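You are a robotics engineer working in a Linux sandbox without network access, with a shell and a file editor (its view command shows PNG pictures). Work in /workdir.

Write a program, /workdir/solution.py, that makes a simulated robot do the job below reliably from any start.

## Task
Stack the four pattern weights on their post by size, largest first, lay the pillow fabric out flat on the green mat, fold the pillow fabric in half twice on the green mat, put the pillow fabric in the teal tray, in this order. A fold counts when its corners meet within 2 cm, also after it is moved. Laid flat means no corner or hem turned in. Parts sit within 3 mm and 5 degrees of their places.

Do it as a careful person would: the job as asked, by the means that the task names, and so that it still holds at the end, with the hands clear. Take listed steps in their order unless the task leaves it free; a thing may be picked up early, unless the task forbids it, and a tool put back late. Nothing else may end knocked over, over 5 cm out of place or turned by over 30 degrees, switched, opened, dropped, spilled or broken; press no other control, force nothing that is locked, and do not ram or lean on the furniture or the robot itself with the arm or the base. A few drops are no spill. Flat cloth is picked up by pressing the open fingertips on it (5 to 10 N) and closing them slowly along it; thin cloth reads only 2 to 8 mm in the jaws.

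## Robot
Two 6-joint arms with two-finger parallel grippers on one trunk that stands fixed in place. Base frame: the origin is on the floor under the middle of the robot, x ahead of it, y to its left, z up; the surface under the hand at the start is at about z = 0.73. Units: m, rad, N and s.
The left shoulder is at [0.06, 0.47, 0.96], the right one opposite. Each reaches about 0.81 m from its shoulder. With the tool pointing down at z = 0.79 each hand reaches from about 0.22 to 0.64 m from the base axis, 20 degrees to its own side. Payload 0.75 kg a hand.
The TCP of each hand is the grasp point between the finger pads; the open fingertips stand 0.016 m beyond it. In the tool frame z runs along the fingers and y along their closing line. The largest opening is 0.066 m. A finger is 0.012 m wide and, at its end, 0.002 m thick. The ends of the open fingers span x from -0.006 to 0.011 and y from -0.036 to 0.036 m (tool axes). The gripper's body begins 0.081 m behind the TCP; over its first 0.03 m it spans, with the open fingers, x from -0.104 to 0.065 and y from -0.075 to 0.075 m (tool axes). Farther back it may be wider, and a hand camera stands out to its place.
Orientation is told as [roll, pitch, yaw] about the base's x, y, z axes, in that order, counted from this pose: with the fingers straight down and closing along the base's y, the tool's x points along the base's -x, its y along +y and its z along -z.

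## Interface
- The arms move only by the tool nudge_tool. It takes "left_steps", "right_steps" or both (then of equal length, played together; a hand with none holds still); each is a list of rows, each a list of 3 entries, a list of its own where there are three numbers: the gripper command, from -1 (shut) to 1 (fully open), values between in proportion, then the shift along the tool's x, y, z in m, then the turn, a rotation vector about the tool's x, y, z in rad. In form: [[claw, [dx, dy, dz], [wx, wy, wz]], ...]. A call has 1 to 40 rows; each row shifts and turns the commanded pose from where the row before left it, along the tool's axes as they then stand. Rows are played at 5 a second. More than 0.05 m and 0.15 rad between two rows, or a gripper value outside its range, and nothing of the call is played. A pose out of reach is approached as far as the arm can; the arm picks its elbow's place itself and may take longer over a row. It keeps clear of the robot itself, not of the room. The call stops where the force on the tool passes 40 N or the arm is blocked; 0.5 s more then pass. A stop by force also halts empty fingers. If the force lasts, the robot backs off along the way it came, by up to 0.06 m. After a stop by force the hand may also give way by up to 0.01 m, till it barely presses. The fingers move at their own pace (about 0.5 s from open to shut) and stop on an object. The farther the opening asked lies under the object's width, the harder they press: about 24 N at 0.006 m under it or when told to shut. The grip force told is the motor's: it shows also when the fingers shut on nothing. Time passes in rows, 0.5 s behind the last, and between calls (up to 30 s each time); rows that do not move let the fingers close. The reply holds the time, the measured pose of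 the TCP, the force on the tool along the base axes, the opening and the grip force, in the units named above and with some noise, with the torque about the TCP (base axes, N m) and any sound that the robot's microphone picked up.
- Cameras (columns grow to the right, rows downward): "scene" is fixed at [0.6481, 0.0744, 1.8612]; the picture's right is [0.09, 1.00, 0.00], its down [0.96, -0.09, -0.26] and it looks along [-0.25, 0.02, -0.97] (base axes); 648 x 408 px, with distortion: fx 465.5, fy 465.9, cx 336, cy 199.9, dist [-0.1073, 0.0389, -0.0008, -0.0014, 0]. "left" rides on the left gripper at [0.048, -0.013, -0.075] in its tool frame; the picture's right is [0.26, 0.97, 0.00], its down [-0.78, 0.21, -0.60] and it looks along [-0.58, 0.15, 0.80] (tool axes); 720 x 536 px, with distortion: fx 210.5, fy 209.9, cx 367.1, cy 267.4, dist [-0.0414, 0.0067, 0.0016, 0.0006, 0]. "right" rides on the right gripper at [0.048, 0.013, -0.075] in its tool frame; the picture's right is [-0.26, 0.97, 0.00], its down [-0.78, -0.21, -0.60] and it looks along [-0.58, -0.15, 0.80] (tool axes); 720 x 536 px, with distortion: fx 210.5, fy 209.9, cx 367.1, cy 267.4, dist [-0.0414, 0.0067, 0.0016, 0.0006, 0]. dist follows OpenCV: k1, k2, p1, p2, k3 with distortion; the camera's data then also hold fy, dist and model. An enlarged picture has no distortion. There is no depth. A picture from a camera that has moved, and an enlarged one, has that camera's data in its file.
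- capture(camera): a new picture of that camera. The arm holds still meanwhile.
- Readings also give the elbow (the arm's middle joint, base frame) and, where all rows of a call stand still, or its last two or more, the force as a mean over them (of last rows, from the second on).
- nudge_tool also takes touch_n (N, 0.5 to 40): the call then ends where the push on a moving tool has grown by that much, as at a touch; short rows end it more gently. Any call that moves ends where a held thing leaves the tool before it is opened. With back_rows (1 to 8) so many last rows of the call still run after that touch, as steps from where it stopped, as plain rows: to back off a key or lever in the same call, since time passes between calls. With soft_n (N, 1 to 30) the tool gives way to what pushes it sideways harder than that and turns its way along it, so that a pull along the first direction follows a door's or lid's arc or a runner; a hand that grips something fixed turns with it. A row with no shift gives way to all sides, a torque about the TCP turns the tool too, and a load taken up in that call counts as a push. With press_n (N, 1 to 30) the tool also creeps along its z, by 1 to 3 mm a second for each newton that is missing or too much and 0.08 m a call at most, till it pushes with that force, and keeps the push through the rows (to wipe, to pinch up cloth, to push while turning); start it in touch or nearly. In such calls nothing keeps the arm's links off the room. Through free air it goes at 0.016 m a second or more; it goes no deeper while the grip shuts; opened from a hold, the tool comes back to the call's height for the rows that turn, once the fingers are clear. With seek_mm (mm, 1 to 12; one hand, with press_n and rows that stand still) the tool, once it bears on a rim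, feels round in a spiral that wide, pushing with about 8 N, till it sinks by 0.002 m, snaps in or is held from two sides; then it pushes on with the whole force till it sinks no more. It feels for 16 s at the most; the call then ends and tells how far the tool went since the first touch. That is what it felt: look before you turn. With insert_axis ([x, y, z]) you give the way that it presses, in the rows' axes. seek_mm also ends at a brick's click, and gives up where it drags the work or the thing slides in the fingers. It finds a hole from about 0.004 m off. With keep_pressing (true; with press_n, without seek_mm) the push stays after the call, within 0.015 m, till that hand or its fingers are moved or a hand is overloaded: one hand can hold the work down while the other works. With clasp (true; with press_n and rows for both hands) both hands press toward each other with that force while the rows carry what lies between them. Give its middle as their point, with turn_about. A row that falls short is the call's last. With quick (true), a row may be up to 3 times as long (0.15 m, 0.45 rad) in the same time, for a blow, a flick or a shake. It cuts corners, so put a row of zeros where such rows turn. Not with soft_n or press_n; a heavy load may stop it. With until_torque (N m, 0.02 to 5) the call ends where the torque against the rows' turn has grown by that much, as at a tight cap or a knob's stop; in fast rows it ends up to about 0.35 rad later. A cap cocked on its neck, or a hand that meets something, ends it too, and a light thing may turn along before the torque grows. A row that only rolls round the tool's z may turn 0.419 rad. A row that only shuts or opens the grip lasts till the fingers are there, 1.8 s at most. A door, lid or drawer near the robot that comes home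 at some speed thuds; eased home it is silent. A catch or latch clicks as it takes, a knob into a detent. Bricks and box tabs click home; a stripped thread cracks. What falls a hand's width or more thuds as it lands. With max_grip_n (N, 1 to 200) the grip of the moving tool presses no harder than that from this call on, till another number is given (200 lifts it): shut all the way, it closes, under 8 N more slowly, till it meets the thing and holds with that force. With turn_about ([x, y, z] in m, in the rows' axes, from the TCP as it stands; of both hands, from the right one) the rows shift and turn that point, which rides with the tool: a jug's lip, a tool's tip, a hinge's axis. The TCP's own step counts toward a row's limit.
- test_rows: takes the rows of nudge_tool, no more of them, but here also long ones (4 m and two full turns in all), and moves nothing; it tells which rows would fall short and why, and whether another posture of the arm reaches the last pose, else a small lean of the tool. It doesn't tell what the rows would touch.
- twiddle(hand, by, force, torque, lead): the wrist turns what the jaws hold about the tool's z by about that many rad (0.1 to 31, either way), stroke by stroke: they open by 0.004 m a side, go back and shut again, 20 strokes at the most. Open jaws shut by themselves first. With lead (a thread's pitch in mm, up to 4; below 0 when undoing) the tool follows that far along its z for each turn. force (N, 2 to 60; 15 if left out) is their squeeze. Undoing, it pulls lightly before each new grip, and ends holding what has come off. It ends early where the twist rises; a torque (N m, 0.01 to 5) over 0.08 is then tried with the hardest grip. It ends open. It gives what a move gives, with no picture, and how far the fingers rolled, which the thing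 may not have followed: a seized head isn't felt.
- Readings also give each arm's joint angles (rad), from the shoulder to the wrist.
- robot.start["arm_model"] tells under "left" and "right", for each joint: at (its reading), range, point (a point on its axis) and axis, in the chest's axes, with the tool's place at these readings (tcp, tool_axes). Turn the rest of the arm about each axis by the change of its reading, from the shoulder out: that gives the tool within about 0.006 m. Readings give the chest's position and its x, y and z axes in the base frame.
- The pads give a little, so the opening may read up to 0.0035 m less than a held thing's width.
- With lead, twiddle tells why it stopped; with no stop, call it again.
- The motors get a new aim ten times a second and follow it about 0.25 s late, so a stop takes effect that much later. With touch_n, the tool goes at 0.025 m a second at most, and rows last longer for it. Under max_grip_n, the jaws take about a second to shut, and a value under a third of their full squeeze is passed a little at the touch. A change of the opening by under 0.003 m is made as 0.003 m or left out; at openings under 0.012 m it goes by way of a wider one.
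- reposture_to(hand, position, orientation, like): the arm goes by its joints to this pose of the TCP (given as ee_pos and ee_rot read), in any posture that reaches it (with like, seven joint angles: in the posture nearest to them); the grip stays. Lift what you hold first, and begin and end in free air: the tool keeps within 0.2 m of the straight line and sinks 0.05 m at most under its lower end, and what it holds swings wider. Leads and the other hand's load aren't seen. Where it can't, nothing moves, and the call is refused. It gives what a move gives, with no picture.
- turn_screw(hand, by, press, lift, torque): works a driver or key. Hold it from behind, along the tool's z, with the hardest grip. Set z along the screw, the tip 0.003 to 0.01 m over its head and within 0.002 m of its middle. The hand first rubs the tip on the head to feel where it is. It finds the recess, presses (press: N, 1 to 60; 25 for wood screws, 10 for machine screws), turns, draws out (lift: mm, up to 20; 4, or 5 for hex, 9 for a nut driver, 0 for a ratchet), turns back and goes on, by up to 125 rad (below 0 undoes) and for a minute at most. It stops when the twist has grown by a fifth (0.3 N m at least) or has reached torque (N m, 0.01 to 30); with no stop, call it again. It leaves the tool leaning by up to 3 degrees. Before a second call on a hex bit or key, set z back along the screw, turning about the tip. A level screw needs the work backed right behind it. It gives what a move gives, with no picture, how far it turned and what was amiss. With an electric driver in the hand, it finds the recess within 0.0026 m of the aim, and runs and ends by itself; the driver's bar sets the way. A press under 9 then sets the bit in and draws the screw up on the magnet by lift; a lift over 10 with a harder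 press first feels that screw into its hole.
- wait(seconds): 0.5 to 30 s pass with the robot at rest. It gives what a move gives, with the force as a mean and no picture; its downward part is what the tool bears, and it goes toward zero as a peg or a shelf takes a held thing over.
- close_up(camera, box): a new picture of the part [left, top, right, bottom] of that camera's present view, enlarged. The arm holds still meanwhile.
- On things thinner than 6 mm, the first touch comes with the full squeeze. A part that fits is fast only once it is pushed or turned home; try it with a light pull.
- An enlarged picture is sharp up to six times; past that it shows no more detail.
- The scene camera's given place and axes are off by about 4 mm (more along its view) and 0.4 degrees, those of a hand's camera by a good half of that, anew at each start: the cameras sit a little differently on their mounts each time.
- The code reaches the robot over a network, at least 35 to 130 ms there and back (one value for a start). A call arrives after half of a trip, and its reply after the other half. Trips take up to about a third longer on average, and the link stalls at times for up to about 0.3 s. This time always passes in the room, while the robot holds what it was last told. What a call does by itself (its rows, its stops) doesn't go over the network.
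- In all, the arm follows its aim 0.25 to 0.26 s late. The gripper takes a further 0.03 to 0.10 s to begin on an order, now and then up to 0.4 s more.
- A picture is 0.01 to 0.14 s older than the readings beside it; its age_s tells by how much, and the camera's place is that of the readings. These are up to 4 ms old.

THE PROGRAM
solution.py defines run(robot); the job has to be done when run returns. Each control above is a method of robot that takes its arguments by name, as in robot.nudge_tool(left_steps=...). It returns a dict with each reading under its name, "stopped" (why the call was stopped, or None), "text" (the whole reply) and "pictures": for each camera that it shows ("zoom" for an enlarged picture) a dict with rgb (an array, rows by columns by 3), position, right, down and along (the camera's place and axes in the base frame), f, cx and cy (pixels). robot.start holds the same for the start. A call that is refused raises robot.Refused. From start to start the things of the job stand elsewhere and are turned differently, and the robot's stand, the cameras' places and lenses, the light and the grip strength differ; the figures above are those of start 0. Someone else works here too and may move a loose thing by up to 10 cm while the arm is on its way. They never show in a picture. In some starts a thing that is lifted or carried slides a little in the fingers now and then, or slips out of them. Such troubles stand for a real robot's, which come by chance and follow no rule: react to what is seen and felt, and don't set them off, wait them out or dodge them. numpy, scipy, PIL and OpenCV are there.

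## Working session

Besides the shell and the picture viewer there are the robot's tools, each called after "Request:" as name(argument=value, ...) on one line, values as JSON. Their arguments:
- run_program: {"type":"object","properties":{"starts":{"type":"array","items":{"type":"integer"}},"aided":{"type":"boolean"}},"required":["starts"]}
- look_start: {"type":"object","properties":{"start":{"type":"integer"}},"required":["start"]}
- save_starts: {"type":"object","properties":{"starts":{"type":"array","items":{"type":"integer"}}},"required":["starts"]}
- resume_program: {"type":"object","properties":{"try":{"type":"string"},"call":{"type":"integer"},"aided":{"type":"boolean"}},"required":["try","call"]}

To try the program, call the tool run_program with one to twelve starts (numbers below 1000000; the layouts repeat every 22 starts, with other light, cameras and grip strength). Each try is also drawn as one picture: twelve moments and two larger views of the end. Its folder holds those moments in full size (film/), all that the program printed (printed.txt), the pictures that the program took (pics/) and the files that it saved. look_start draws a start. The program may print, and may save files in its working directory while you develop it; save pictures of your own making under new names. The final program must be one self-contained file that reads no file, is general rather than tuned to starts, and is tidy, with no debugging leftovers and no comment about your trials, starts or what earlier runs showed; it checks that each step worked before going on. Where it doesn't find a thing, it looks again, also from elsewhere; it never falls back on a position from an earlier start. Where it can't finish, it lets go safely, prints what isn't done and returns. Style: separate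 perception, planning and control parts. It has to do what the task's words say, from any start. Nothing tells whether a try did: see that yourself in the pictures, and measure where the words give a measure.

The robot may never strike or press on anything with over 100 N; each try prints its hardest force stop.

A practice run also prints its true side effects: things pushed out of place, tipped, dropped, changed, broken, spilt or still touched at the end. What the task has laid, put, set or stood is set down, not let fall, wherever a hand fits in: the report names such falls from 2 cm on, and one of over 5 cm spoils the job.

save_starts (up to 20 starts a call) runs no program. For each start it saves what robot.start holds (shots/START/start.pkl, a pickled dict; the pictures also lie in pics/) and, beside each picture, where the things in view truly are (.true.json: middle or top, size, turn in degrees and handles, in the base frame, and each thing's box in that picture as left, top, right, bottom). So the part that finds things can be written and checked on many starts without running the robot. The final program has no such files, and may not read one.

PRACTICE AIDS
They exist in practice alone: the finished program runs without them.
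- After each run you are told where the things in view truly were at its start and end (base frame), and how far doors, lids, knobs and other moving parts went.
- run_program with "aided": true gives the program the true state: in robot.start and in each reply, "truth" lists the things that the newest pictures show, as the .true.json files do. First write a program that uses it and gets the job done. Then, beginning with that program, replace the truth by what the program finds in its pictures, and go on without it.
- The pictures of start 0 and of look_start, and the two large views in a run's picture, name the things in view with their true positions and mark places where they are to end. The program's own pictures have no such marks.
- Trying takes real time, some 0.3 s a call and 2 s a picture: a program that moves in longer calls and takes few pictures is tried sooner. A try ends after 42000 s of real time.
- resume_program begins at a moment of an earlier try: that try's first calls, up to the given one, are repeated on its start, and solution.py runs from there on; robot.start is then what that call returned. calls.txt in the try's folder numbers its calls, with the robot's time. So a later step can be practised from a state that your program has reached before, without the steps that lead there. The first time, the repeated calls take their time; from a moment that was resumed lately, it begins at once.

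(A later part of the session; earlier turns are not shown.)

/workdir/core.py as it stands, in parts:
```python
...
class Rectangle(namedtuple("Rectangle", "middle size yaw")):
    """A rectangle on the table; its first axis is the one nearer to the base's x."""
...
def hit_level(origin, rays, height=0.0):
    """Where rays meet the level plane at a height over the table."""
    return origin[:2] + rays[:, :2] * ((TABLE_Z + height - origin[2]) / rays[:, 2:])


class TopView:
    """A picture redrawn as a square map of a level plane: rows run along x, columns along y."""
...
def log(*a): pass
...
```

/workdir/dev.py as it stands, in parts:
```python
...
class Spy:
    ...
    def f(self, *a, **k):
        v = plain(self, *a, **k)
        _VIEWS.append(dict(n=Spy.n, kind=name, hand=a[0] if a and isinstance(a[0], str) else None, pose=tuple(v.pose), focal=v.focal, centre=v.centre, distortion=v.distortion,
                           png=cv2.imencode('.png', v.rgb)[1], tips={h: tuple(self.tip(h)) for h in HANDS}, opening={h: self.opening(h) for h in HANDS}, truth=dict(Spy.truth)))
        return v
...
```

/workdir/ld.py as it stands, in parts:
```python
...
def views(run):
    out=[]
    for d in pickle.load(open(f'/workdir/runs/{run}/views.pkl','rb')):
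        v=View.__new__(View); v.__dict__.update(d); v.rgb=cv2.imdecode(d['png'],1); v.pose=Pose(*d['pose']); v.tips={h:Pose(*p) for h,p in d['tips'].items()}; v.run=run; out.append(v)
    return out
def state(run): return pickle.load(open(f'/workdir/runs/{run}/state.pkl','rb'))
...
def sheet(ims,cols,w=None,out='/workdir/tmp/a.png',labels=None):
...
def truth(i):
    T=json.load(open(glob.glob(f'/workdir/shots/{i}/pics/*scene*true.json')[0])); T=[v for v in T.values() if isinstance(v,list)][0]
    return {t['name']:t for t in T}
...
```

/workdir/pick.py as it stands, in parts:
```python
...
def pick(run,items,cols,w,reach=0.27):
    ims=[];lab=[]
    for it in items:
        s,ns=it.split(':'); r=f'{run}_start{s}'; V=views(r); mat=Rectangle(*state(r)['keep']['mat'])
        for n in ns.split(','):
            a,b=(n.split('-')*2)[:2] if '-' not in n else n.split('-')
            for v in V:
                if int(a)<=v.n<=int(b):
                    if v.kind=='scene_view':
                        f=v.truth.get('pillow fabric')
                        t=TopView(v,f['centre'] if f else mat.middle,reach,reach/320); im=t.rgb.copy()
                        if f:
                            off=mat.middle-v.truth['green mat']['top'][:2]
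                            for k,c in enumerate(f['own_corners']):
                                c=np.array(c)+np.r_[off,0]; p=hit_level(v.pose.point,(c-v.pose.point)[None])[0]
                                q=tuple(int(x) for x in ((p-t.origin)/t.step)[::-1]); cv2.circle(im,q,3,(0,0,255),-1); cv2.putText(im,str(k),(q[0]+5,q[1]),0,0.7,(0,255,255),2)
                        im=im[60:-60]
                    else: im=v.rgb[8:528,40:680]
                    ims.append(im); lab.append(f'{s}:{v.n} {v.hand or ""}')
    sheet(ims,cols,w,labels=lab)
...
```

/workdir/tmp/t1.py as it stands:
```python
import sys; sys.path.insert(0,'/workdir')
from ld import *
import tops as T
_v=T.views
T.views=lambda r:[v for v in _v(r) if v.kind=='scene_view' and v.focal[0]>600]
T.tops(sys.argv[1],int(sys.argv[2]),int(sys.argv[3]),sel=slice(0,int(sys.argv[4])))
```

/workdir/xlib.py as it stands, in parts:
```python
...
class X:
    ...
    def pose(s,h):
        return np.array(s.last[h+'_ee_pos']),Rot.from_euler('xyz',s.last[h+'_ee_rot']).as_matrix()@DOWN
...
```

```bash
cd /workdir && cat tops.py; python3 tmp/t1.py '025*' 30 250 8; python3 summ.py '024*' | cut -c1-420; sed -n 1,105p tmp/src_024/75_fabric.py
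```

```text
import sys; sys.path.insert(0,'/workdir')
from ld import *
def tops(pat,first=36,w=240,last=9999,reach=0.34,out='/workdir/tmp/a.png',sel=None):
    rows=[]
    for r in runs(pat):
        mat=Rectangle(*state(r)['keep']['mat']); row=[]
        for v in views(r):
            if v.kind=='scene_view' and first<=v.n<=last:
                t=TopView(v,mat.middle,reach,reach/w); im=t.rgb.copy()
                f=v.truth.get('pillow fabric')
                if f:
                    off=mat.middle-v.truth['green mat']['top'][:2]
                    for k,c in enumerate(f['own_corners']):
                        c=np.array(c)+np.r_[off,0]; p=hit_level(v.pose.point,(c-v.pose.point)[None])[0]
                        q=tuple(int(x) for x in ((p-t.origin)/t.step)[::-1]); cv2.circle(im,q,4,(0,0,255),-1); cv2.putText(im,str(k),(q[0]+5,q[1]),0,0.9,(0,255,255),2)
                row.append((im,f"{r.split('start')[1]}:{v.n} {f['lies_open'] if f else ''}"))
        rows.append(row if sel is None else row[sel])
    n=max(map(len,rows)); Z=(np.zeros((8,8,3),np.uint8),'')
    flat=[x for row in rows for x in row+[Z]*(n-len(row))]
    sheet([x[0] for x in flat],n*max(1,1950//(n*w)),w,labels=[x[1] for x in flat],out=out)
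if __name__=='__main__': tops(sys.argv[1],*map(int,sys.argv[2:]))
start0 [40:0.0308] [173,174,203,173,251,260] {SSSS 17 -262} L2.2 !49left the tool [54:0.0233] R2.7 {chord 0.18} [69:0.0332] L3.9 {chord 0.28} [87:0.0209] R3.4 {chord 0.19} {MISHAP the fabric does not hang out to its length} [105:0.0336] [242,61,88,114,190,133] {bbbb 20 30} L2.2 [119:0.0271] R9.2 {chord 0.24} [137:0.0437] L3.2 {chord 0.34} {l0:60 r2:9} [152:0.0633] R2.5 {chord 0.29} {l0:35 r1:24} [167:0.0599] [389,261
start1 [40:0.0375] [173,173,202,172,250,259] {SSSb 18 -272} L3.4 [51:0.015] !59left the tool R2.0 {chord 0.19} !63out of reach [71:0.0533] L2.7 {chord 0.37} {l3:439 r3:16} !83out of reach [88:0.0503] {MISHAP a tip of the fabric is out of reach} !89out of reach !91out of reach [95:0.0503] [304,269,137,123,249,296] {SSbS 14 -82} !97out of reach !99out of reach R2.0 [110:0.0503] {MISHAP a tip of the fabric is out of rea
start2 [40:0.0354] [173,173,201,173,250,259] {SSSS 15 -234} L2.7 [53:0.031] {MISHAP the fabric has slipped from the fingers} [60:0.0226] [37,39,101,123,57,95] {bbbS 6 -23} L3.4 [72:0.0266] {MISHAP the fabric has slipped from the fingers} [79:0.0214] [55,105,78,111,104,140] {bSSb 6 -29} L3.4 [91:0.0185] {MISHAP the fabric has slipped from the fingers} [98:0.0231] [164,134,61,52,77,136] {bSbb 15 -35} L3.4 [112:0.0194] 
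start3 [40:0.0334] [173,173,203,172,251,259] {bSSS 17 -271} L3.0 [51:0.0358] R2.7 {chord 0.24} [67:0.0359] L3.5 {chord 0.34} {l2:12 r0:42} [81:0.0655] R2.5 {chord 0.31} {l2:12 r3:25} [97:0.0608] [262,205,365,295,455,200] {Sbbb 35 40} !103left the tool R2.0 [111:0.0295] L3.5 {chord 0.28} [126:0.0484] R3.2 {chord 0.29} [141:0.0283] !146left the tool L2.0 {chord 0.26} {MISHAP the fabric does not hang out to its length} 
start4 [40:0.0369] [173,174,203,173,251,260] {bbSS 25 -272} L3.2 [53:0.0331] {MISHAP a tip of the fabric is out of reach} [60:0.0302] [194,25,221,42,179,236] {SSbb 9 -4} L2.2 !69left the tool [74:0.0357] R2.5 {chord 0.31} [92:0.0328] L2.2 {chord 0.27} [108:0.0526] R2.5 {chord 0.34} {MISHAP the fabric does not hang out to its length} [127:0.0524] [171,114,294,28,282,185] {Sbbb 8 8} R3.2 [141:0.0243] L4.0 {chord 0.24} 
start5 [40:0.0354] [173,174,202,173,251,260] {SSSS 13 -257} L2.2 !50left the tool !53left the tool [56:0.0324] {MISHAP a tip of the fabric is out of reach} [64:0.0329] [114,29,91,56,123,96] {SSbb 7 -7} L2.2 [77:0.0375] R3.6 {chord 0.22} [94:0.0326] L2.9 {chord 0.28} [109:0.0316] R3.6 {chord 0.25} {MISHAP the fabric does not hang out to its length} [128:0.028] [214,39,199,15,208,204] {bSSS 13 47} L11.5 [142:0.0286] R2
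start7 [40:0.0357] [174,174,203,173,251,260] {SbSS 15 -188} L2.9 [54:0.0401] R1.7 {chord 0.24} [71:0.0402] L2.5 {chord 0.35} {l2:34 r0:8} [86:0.0657] R1.9 {chord 0.16} {l2:46 r1:26} !95left the tool [103:0.0586] [240,192,73,25,48,263] {SSbb 11 -30} R2.1 [115:0.0519] L2.9 {chord 0.21} [130:0.0323] R3.6 {chord 0.22} !138out of reach [145:0.0361] L1.1 {chord 0.34} {MISHAP the fabric does not hang out to its length} [166
start8 [40:0.036] [173,173,202,173,251,260] {SSbS 19 -180} L3.5 [54:0.0318] R2.3 {chord 0.26} [72:0.0419] L2.8 {chord 0.36} {l2:16 r0:15} [86:0.0644] R2.1 {chord 0.33} {l2:21 r3:22} [102:0.1238] [408,229,399,295,495,463] {SSbb 10 14} {relay 1 0} R2.3 L2.1 {l1:36 r0:21 0.324} [130:0.11] [391,203,429,209,475,441] {SSbS 3 35} {relay -1 0} R8.5 L1.8 {l2:24 r3:22 0.349} [155:0.1316] [427,301,380,307,517,492] {bSSS 0 10} {
start10 [40:0.0337] [173,174,202,173,250,260] {bSSS 17 -239} L3.6 [53:0.0278] {MISHAP a tip of the fabric is out of reach} [60:0.0259] [76,144,169,21,182,81] {SbbS 12 -21} L2.9 [72:0.0275] R2.0 {chord 0.16} !83force [87:0.0356] L2.5 {chord 0.33} [104:0.0359] R2.1 {chord 0.29} {MISHAP the fabric does not hang out to its length} [122:0.0361] [238,31,227,111,233,227] {bSbb 14 18} L2.0 [136:0.0419] R2.9 {chord 0.27} [151
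start13 [40:0.0365] [172,174,202,173,250,259] {bbSS 24 -249} L2.5 [51:0.0408] R2.0 {chord 0.27} [68:0.0447] L1.8 {chord 0.31} [86:0.0561] R2.5 {chord 0.31} {MISHAP the fabric does not hang out to its length} [105:0.0518] [26,140,326,239,126,226] {Sbbb 13 -19} R2.0 [118:0.0522] {MISHAP the fabric has slipped from the fingers} [125:0.0522] [26,143,336,250,128,237] {Sbbb 13 -19} L3.9 [139:0.0238] R2.5 {chord 0.15} !148o
start16 [40:0.0359] [173,174,202,173,251,260] {SSSS 14 -246} L3.2 [54:0.0395] R2.6 {chord 0.25} [71:0.0451] L3.0 {chord 0.28} [87:0.042] R2.7 {chord 0.32} {MISHAP the fabric does not hang out to its length} [107:0.0406] [332,112,117,205,320,142] {bSbb 30 -30} R3.1 [120:0.038] L2.6 {chord 0.28} [137:0.0395] R9.3 {chord 0.25} [153:0.0343] L2.6 {chord 0.29} {MISHAP the fabric does not hang out to its length} [173:0.0394
start18 [40:0.0344] [173,173,202,173,251,259] {bbSS 16 -281} L3.0 [52:0.033] R3.3 {chord 0.20} [70:0.0215] L3.0 {chord 0.26} [85:0.0434] R9.2 {chord 0.29} {MISHAP the fabric does not hang out to its length} [104:0.0397] [158,68,292,83,210,236] {bbSb 0 -18} R1.9 [117:0.0294] L3.0 {chord 0.29} [134:0.0354] R2.6 {chord 0.29} [152:0.0292] L2.2 {chord 0.30} {MISHAP the fabric does not hang out to its length} [171:0.042] [
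def look_at_fabric(rig, table):
    """The fabric's silhouette, from an enlarged picture of wherever it lies."""
    for _ in range(3):
        extent = fabric_extent(rig.scene_view())
        if extent is not None:
            top = TopView(rig.scene_view(above(extent.grown(0.05).corners)), extent.middle,
                          length(extent.size) / 2 + 0.05, 0.001, table.floor_at(extent.middle) + 0.003)
            for patch in fabric_patches(top):
                fab(); log('   seen', round(top.area(patch), 4), Silhouette(top, patch).box)  #dev
                return Silhouette(top, patch)
    raise Mishap("the fabric is not to be seen")


def take_tip(rig, table, hand, tip, bite, later):
    """Pinch a tip of the fabric after a close look at it.

    Tells the way that the hand has to face for the tip's middle line to run in a later direction."""
    arm, swing = rig.arms[hand], wrapped(bearing(later) - bearing(tip.inward))
    pose, cost = plan_bite(arm, table, tip, bite, swing)
    if cost > 10:
        raise Mishap("a tip of the fabric is out of reach")
    travel(rig, {hand: pose}, bite.opening)
    if not table.vessel_at(tip.place):
        closer, cost = plan_bite(arm, table, tip_near(rig.hand_view(hand), tip) or tip, bite, swing)
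        pose = closer if cost < 10 else pose
    pinch(rig, hand, pose)
    return heading(bearing(facing_of(pose)) + swing)


def span_of(rig):
    return float(length(rig.goal("left").point - rig.goal("right").point))


def draw_out(rig, spot, hand):
    """Hang the fabric from one hand, then trail it across the mat from the other hand's side."""
    arm, start = rig.arms[hand], rig.goal(hand)
    first = arm.within(np.array([spot.middle[0] - 0.04, -0.15 * SIDE[hand]]), 0.7)
    aside = np.array([0.0, SIDE[hand]])
    rig.move({hand: [reaching(arm, above(start.point, 0.15), facing_of(start)),
                     reaching(arm, above(arm.within(start.point, 0.58), 0.56)),
                     reaching(arm, above(first, 0.55))]}, speed=0.24, rest=2)
    rig.move({hand: [reaching(arm, above(first + way * aside, height))
                     for way, height in ((0.0, 0.51), (0.12, 0.43), (0.38, 0.11))]})


def set_down(rig, table, spot, hands):
    """Lower what the hands hold onto the mat, let go and get out of the way."""
    places = {hand: spot.place(np.clip(spot.local(rig.goal(hand).point), -spot.size / 2.3, spot.size / 2.3))
              for hand in hands}
    rig.move(plan_carry(rig.arms, table, {hand: facing_of(rig.goal(hand)) for hand in hands},
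                        [{hand: np.r_[places[hand], max(rig.goal(hand).point[2], TABLE_Z + 0.015)] for hand in hands},
                         {hand: above(places[hand], 0.015) for hand in hands}]))
    let_go(rig, hands, 0.05)
    park(rig, hands)


def take_diagonal(rig, table, spot, hand, tip):
    """From a heap, get two opposite corners into the hands: what hangs lowest is a corner.

    Tells how each hand faces, and which one took hold last."""
    across = spot.axes[:, 1]
    facings = {hand: take_tip(rig, table, hand, tip, HEAP_BITE, tip.inward)}
    for _ in range(3):
        draw_out(rig, spot, hand)
        facings[hand], held = facing_of(rig.goal(hand)), rig.goal(hand).point[:2]
        other, = set(HANDS) - {hand}
        seen = look_at_fabric(rig, table)
        if table.vessel_at(seen.middle) or seen.depth(held) < -0.15:
            raise Mishap("the fabric has slipped from the fingers")
        tip = seen.tip_at(seen.rim[np.argmax(length(seen.rim - held))])
        facings[other] = take_tip(rig, table, other, tip, TIP_BITE, SIDE[hand] * across)
        log('NOTE', f'chord {span_of(rig):.2f}')  #dev
        if span_of(rig) > 0.34:
            return facings, other
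        set_down(rig, table, spot, [hand])
        hand = other
    raise Mishap("the fabric does not hang out to its length")


def unfurl(rig, table, spot, hand, tip):
    """Open a heap out: hung by a diagonal it shows a third corner, and hung by a long hem it opens."""
    ahead, across = spot.axes.T
    facings, keeper = take_diagonal(rig, table, spot, hand, tip)
    mover, = set(HANDS) - {keeper}
    span = min(span_of(rig) + 0.02, 0.39)
    carry(rig, table, facings, [held_across(spot, 0.0, span - 0.03, 0.16), held_across(spot, 0.0, span, 0.36)])
    log('NOTE', held_corners(rig))  #dev
    carry(rig, table, facings, [held_across(spot, short - 0.11, span, height) for short, height in landing(0.26, 0.035)])
    let_go(rig, [mover], 0.04)
    park(rig, [mover])
    corner = trailing_corner(look_at_fabric(rig, table), ahead, rig.goal(keeper).point[:2])
    facings[mover] = take_tip(rig, table, mover, corner, TIP_BITE, -ahead - SIDE[mover] * across)
    facings[keeper] = heading(bearing(facings[keeper]) - SIDE[keeper] * np.pi / 4)
    chord = span_of(rig)
    log('NOTE', f'chord {chord:.2f}')  #dev
    span = 0.35 if chord > 0.28 else 0.24
    # The new corner rises first, so that a flap lying across the held hem falls off it.
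    rising = held_across(spot, 0.0, 0.17, 0.1)
    rising[mover] += np.sqrt(max(min(chord, 0.36) ** 2 - 0.17 ** 2, 0.0)) * UP
    carry(rig, table, facings, [rising, held_across(spot, 0.0, span, 0.38)])
    log('NOTE', held_corners(rig))  #dev
    carry(rig, table, facings, [held_across(spot, 0.13 - short, span, height) for short, height in landing(0.295, 0.015)])
    let_go(rig, HANDS, 0.056)
```

View /workdir/tmp/a.png

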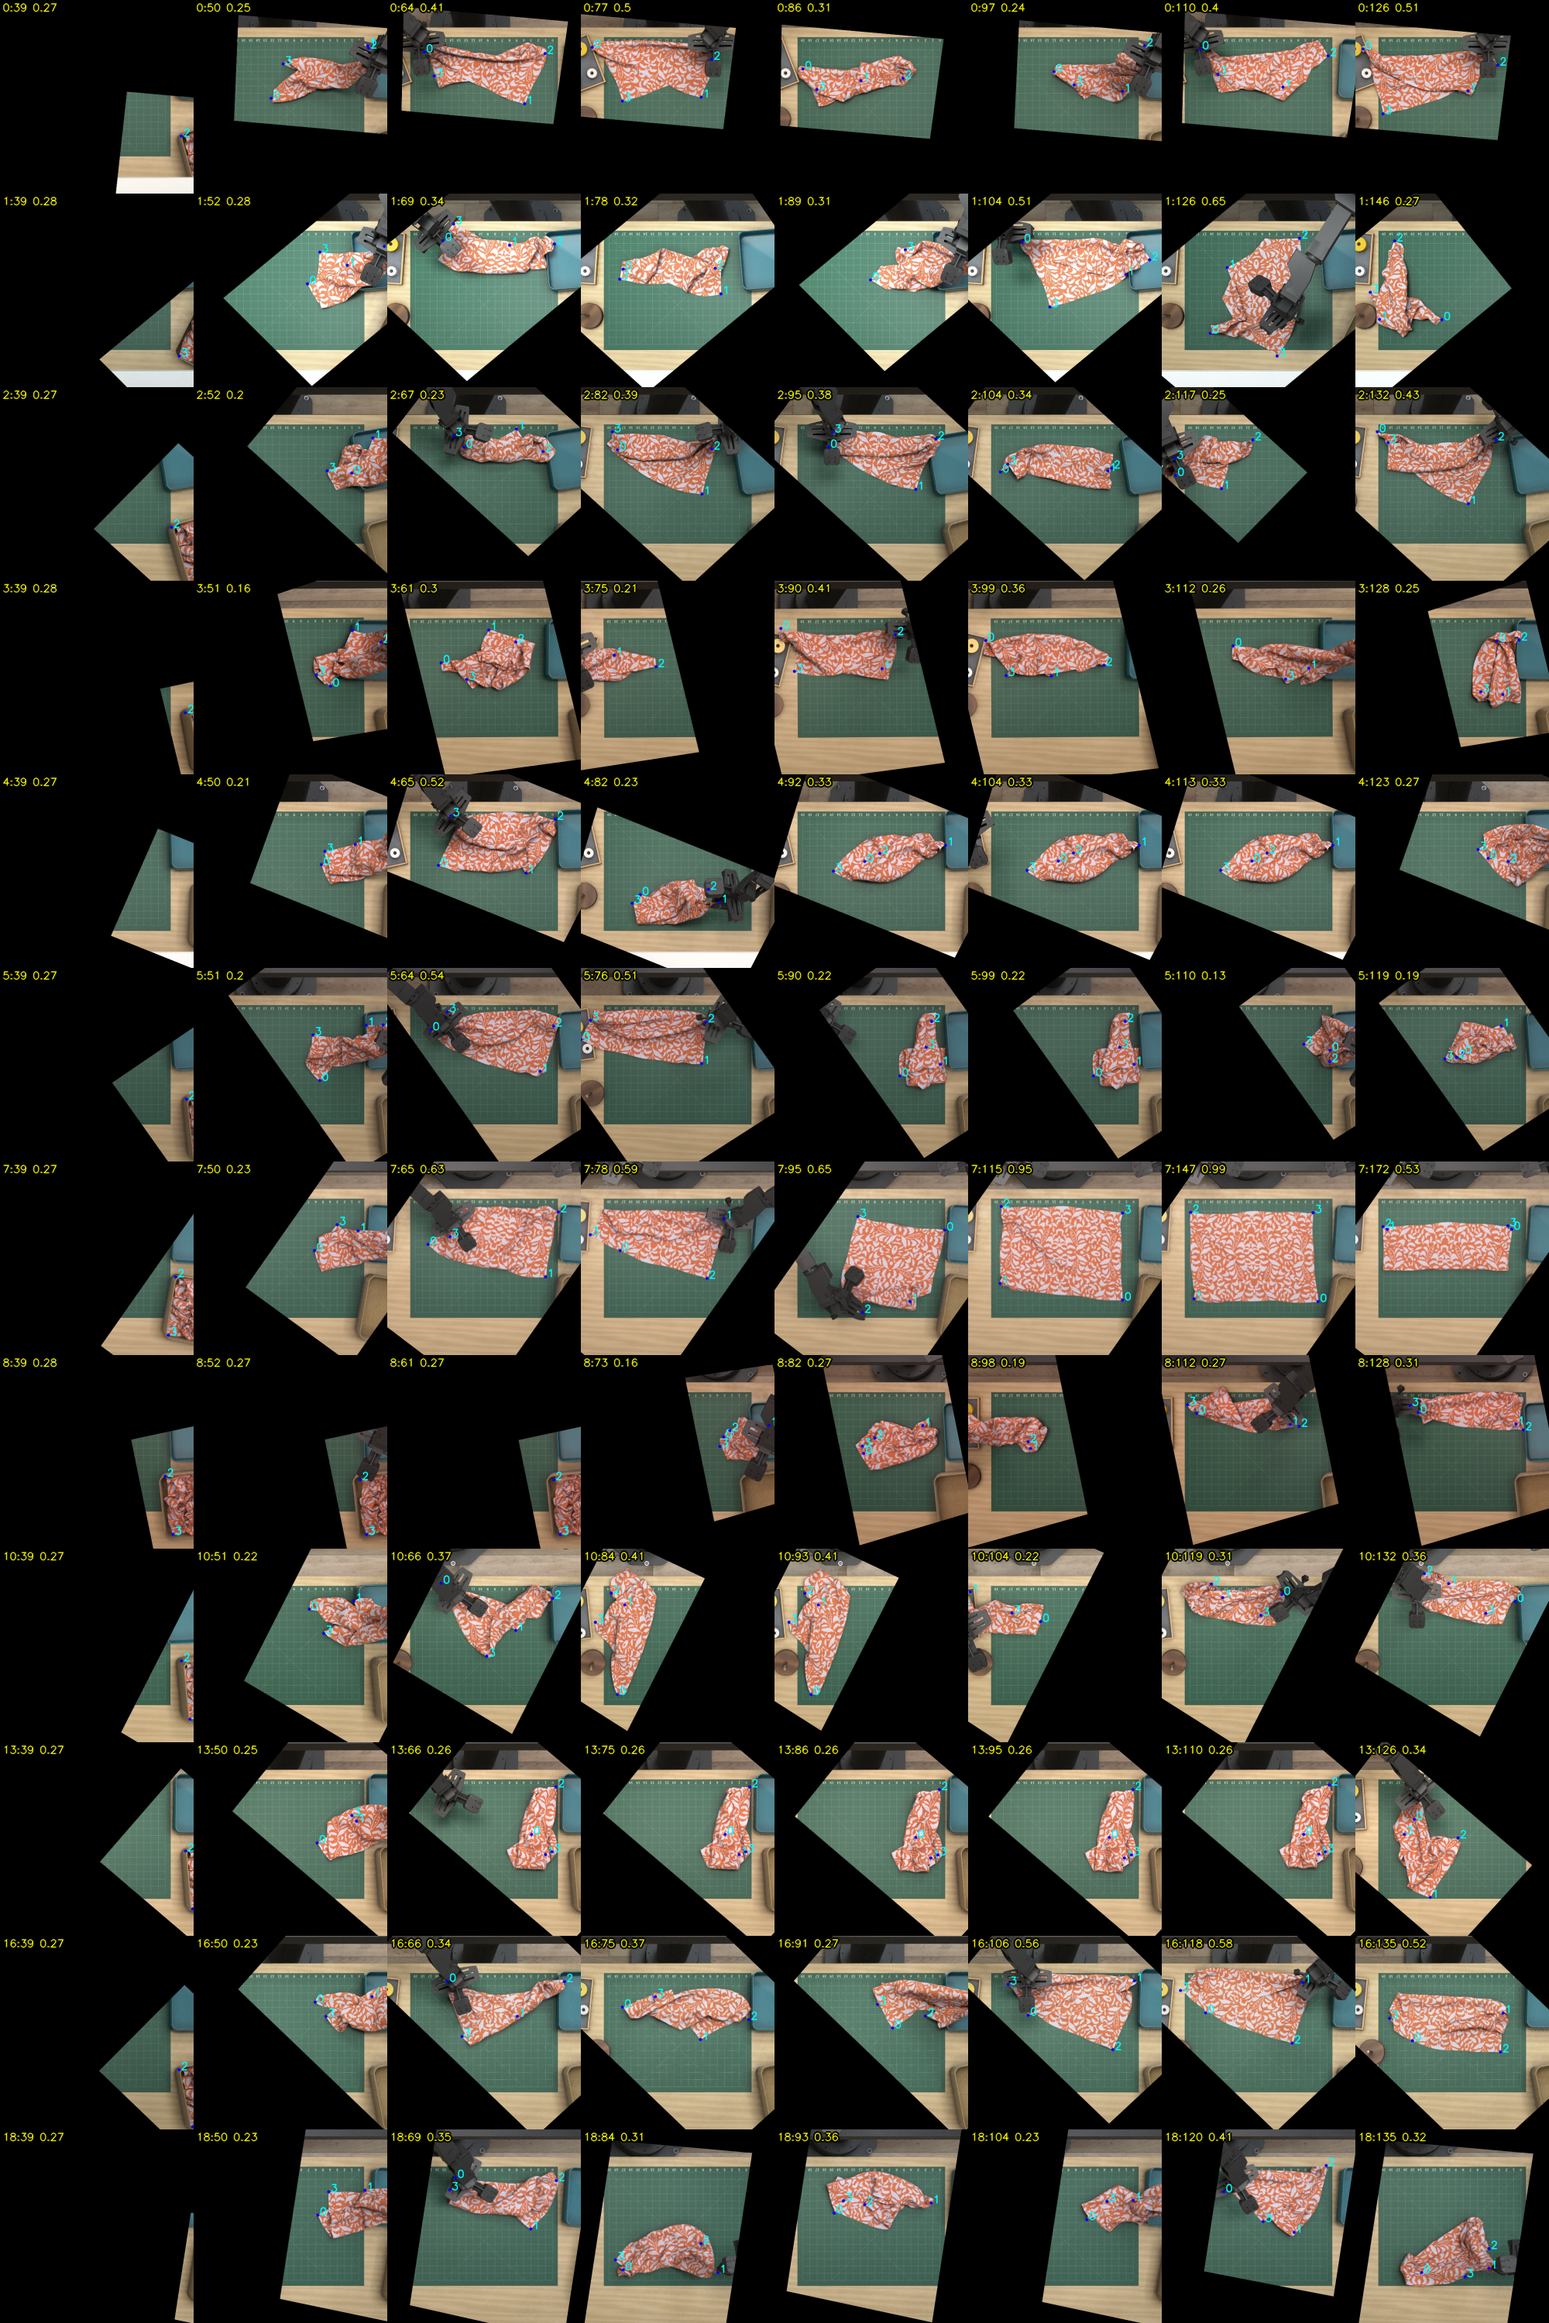

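```bash
cd /workdir && cat pick.py; cat > tmp/t3.py <<'E'
import sys; sys.path.insert(0,'/workdir')
from ld import *
# t3.py NNN cols width start:first-last ...  (zoom top views only)
ims=[];lab=[]; w=int(sys.argv[3]); reach=float(os.environ.get('R',0.3))
for a in sys.argv[4:]:
    s,rg=a.split(':'); a,b=map(int,rg.split('-')); r=f'{sys.argv[1]}_start{s}'; mat=Rectangle(*state(r)['keep']['mat'])
    for v in views(r):
        if v.kind=='scene_view' and v.focal[0]>560 and a<=v.n<=b:
            t=TopView(v,mat.middle,reach,2*reach/w); im=t.rgb.copy(); f=v.truth.get('pillow fabric')
            if f:
                off=mat.middle-v.truth['green mat']['top'][:2]
                for k,c in enumerate(f['own_corners']):
                    c=np.array(c)+np.r_[off,0]; p=hit_level(v.pose.point,(c-v.pose.point)[None])[0]
                    q=tuple(int(x) for x in ((p-t.origin)/t.step)[::-1]); cv2.circle(im,q,3,(0,0,255),-1); cv2.putText(im,f'{k}:{1000*(c[2]-.73):.0f}',(q[0]+4,q[1]),0,0.45,(0,255,255),1,cv2.LINE_AA)
            ims.append(im[int(w*.1):int(w*.9)]); lab.append(f'{s}:{v.n}')
sheet(ims,int(sys.argv[2]),labels=lab)
E
python3 tmp/t3.py 025 5 400 0:290-440 2:248-426 16:262-470
```

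```text
import sys; sys.path.insert(0,'/workdir')
from ld import *
def pick(run,items,cols,w,reach=0.27):
    ims=[];lab=[]
    for it in items:
        s,ns=it.split(':'); r=f'{run}_start{s}'; V=views(r); mat=Rectangle(*state(r)['keep']['mat'])
        for n in ns.split(','):
            a,b=(n.split('-')*2)[:2] if '-' not in n else n.split('-')
            for v in V:
                if int(a)<=v.n<=int(b):
                    if v.kind=='scene_view':
                        f=v.truth.get('pillow fabric')
                        t=TopView(v,f['centre'] if f else mat.middle,reach,reach/320); im=t.rgb.copy()
                        if f:
                            off=mat.middle-v.truth['green mat']['top'][:2]
                            for k,c in enumerate(f['own_corners']):
                                c=np.array(c)+np.r_[off,0]; p=hit_level(v.pose.point,(c-v.pose.point)[None])[0]
                                q=tuple(int(x) for x in ((p-t.origin)/t.step)[::-1]); cv2.circle(im,q,3,(0,0,255),-1); cv2.putText(im,str(k),(q[0]+5,q[1]),0,0.7,(0,255,255),2)
                        im=im[60:-60]
                    else: im=v.rgb[8:528,40:680]
                    ims.append(im); lab.append(f'{s}:{v.n} {v.hand or ""}')
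    sheet(ims,cols,w,labels=lab)
if __name__=='__main__': pick(sys.argv[1],sys.argv[3:],int(sys.argv[2]),1920//int(sys.argv[2]),float(os.environ.get('R',0.27)))
```

View /workdir/tmp/a.png

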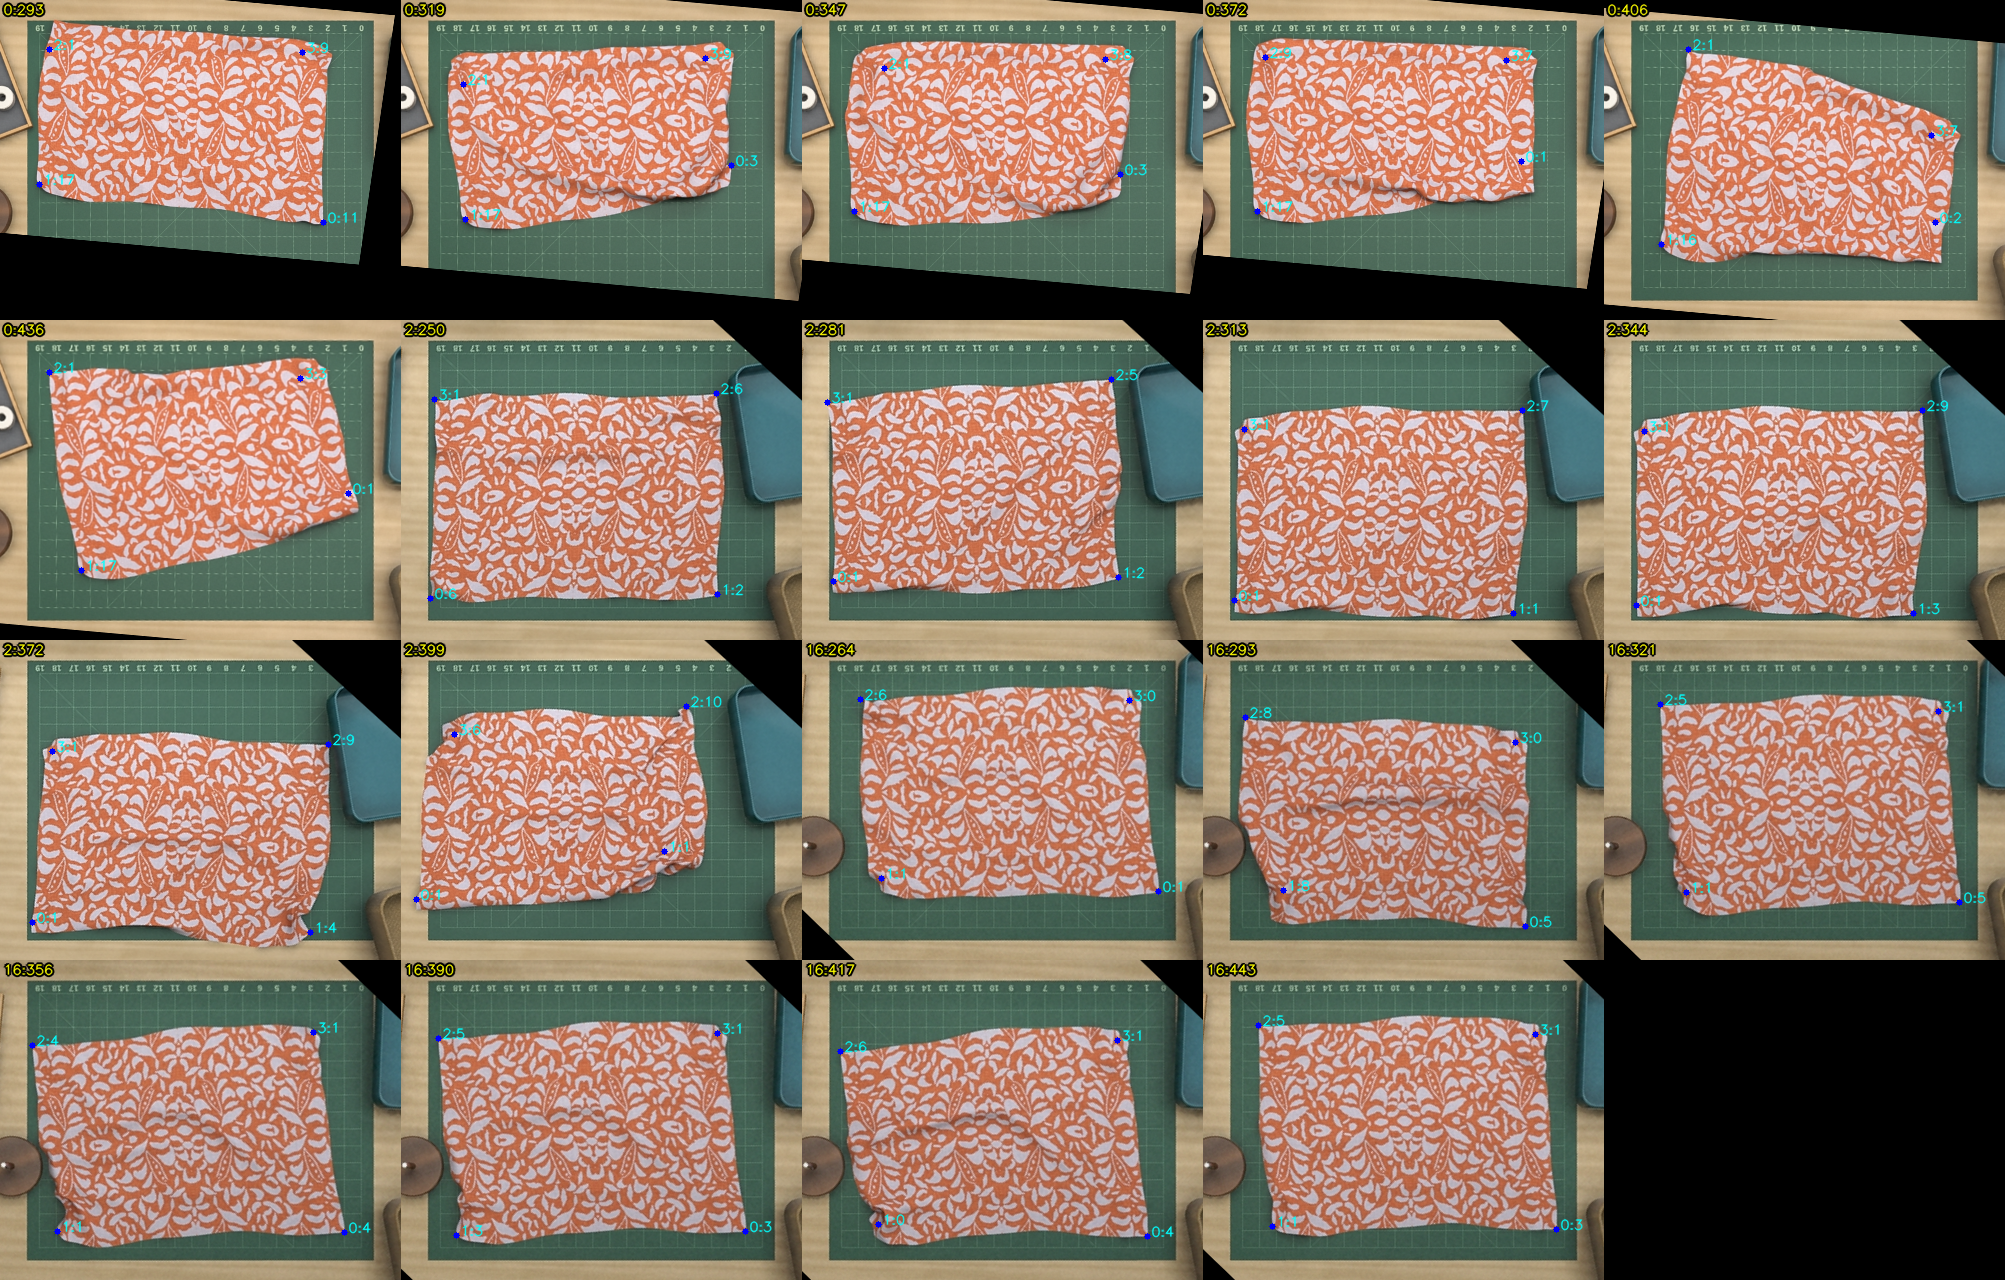

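```bash
cd /workdir; cat > tmp/g1.py <<'E'
import re,glob,numpy as np,ast
for f in sorted(glob.glob('/workdir/runs/0*/log.txt')):
    seen=set(); out=[]
    for l in open(f):
        m=re.search(r'^\[(\d+).* fabric (\[\[.*?\]\]) open (\S+)',l)
        if m and float(m[3])>=0.97:
            C=np.array(ast.literal_eval(m[2])); D=1000*np.linalg.norm(C[:,None]-C[None],axis=-1)
            g=tuple(int(D[a,b]) for a,b in ((0,1),(1,2),(2,3),(3,0),(0,2),(1,3)))
            if g not in seen and min(g[0],g[2])>420 and min(g[1],g[3])>295: seen.add(g); out.append(f'{m[1]}:{m[3]}{list(g)}'.replace(' ',''))
    if out: print(f.split('/')[3],*out[:5])
E
python3 tmp/g1.py; grep -h "fabric \[\[" runs/025_start7/log.txt | sed -n '12,16p' | cut -c1-400; python3 pick.py 025 3 2:251-281
```

```text
018_start16 129:0.97[424,303,424,306,538,506] 206:0.99[424,305,422,306,528,516]
018_start8 190:0.98[436,306,427,309,543,516]
019_start8 192:0.98[436,306,427,309,543,516]
020_start8 192:0.98[436,306,427,309,543,516]
021_start8 192:0.98[436,306,427,309,543,516]
022_start8 192:0.98[436,306,427,309,543,516]
024_start8 208:0.98[428,303,422,311,533,514]
025_start7 147:0.99[436,304,431,312,547,516]
[147 221s 814r]    fabric [[0.627, 0.185, 0.733], [0.618, -0.251, 0.732], [0.314, -0.264, 0.731], [0.315, 0.167, 0.731]] open 0.99 top 0.74 {}
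[172 258s 918r]    fabric [[0.373, 0.185, 0.731], [0.373, -0.253, 0.731], [0.364, -0.268, 0.731], [0.362, 0.17, 0.734]] open 0.53 top 0.746 {}
[185 285s 999r]    fabric [[0.367, 0.175, 0.731], [0.367, -0.256, 0.735], [0.359, -0.247, 0.733], [0.354, 0.157, 0.734]] open 0.51 top 0.756 {}
[200 303s 1044r]    fabric [[0.371, 0.19, 0.731], [0.36, -0.241, 0.732], [0.349, -0.239, 0.732], [0.369, 0.174, 0.732]] open 0.51 top 0.749 {}
[217 333s 1153r]    fabric [[0.313, 0.118, 0.73], [0.331, -0.236, 0.731], [0.311, -0.226, 0.731], [0.312, 0.131, 0.732]] open 0.48 top 0.757 {}
```

View /workdir/tmp/a.png

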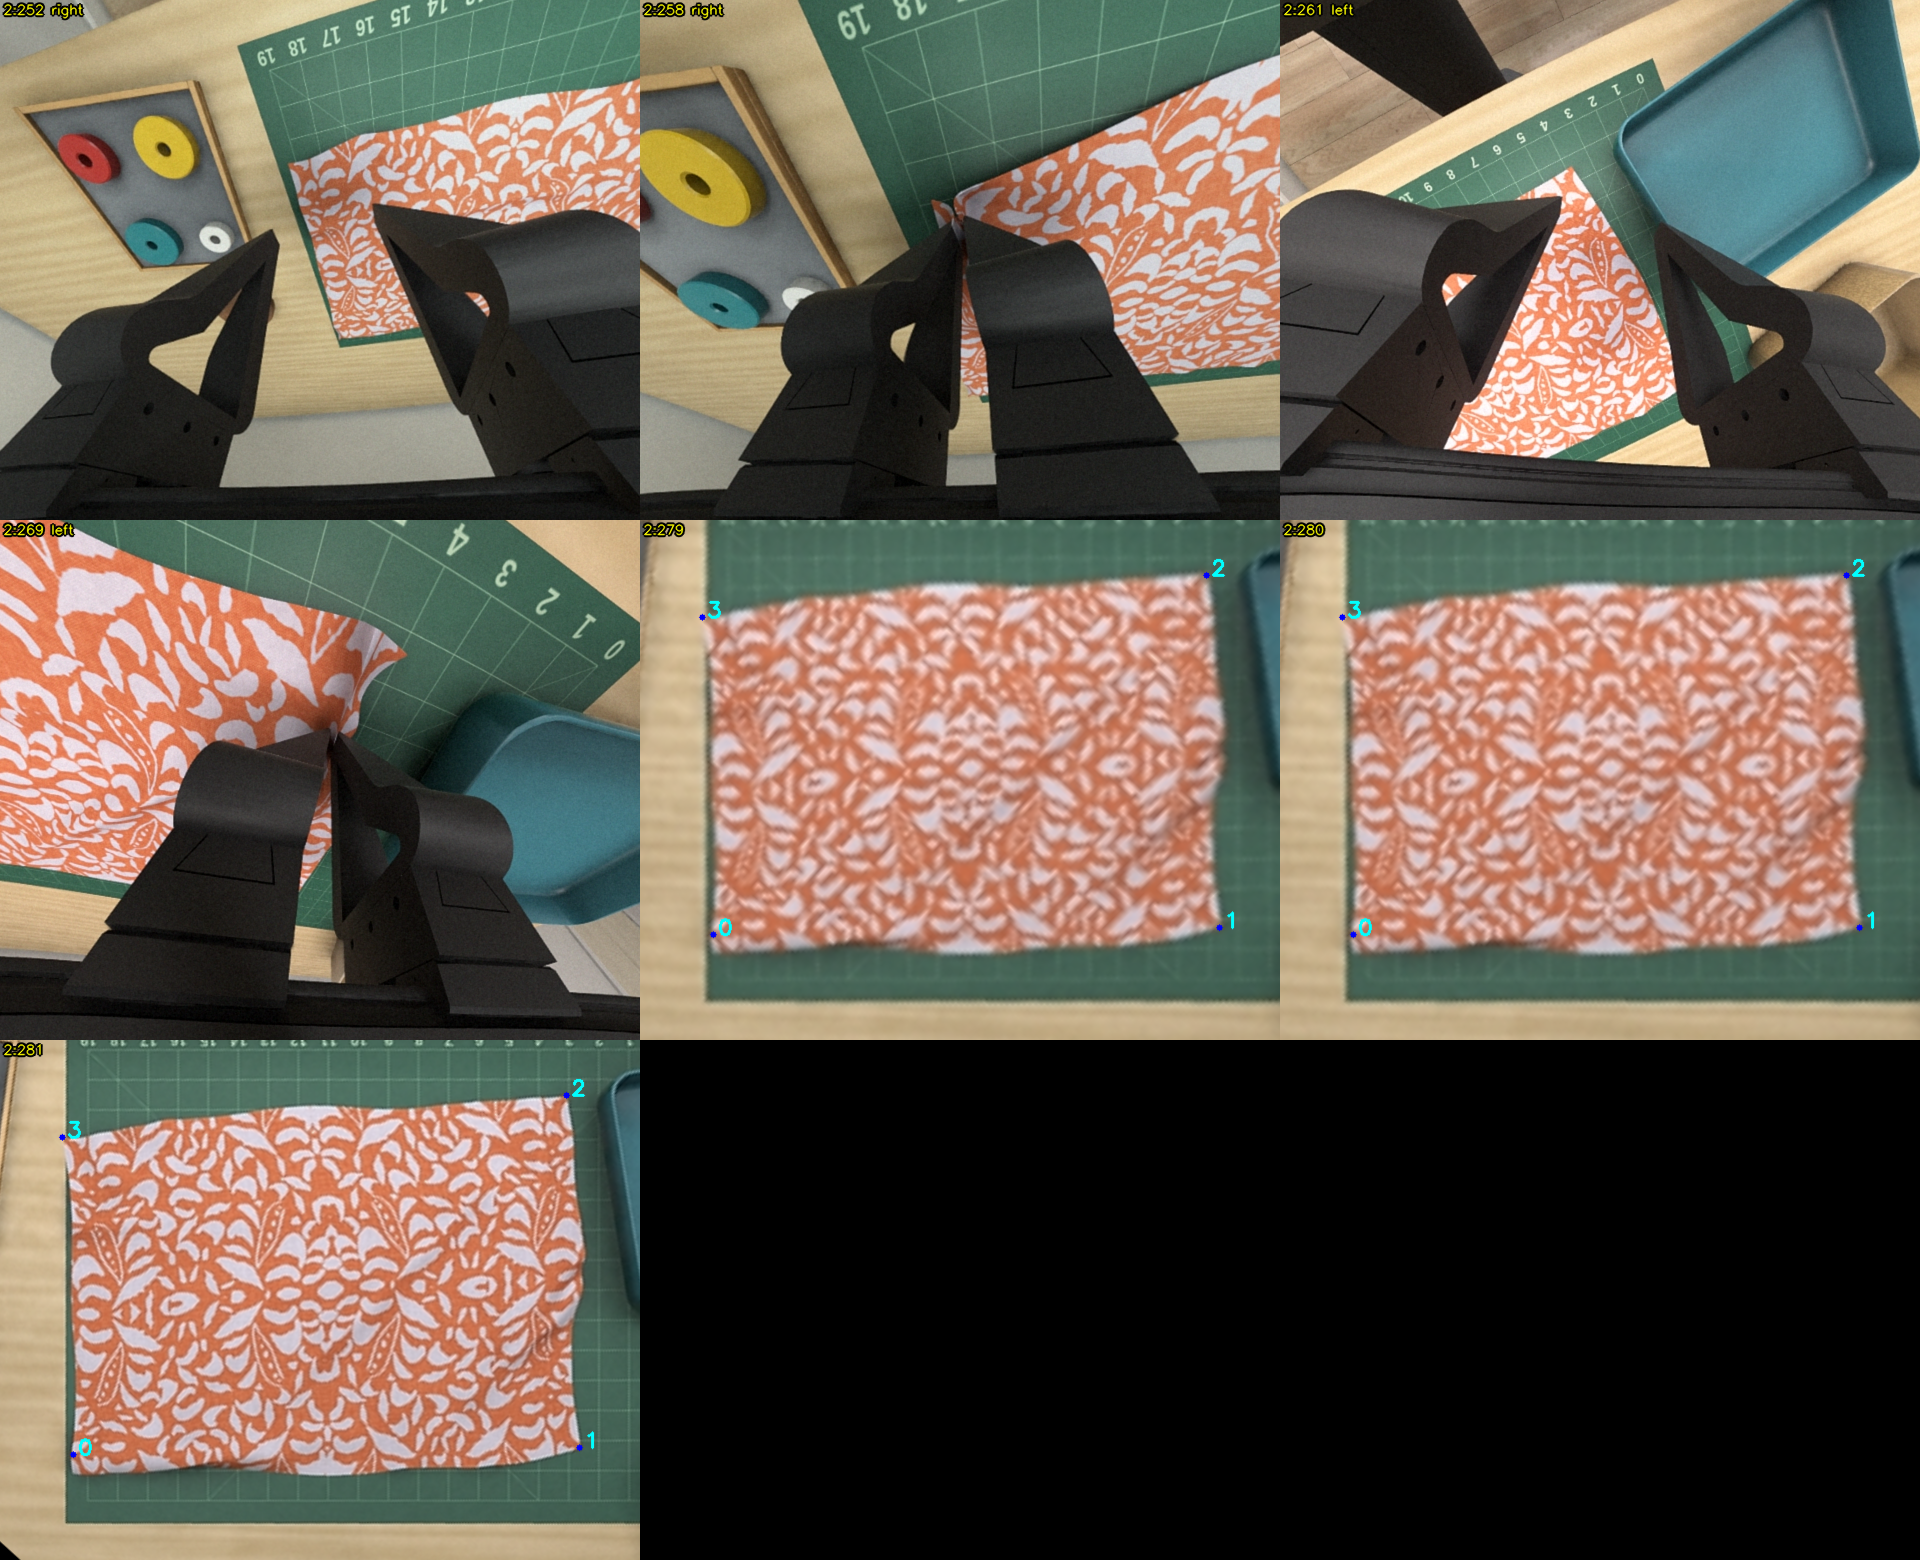

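```bash
cd /workdir && python3 tmp/t3.py 025 5 400 0:77-77 0:160-188 0:254-254 1:104-104 1:224-224 2:202-214 3:263-288 5:210-210 10:184-196 10:235-264 10:383-383 13:183-183 13:218-218 16:178-178 16:228-228 18:194-194 8:192-205
```

```text
(no output)
```

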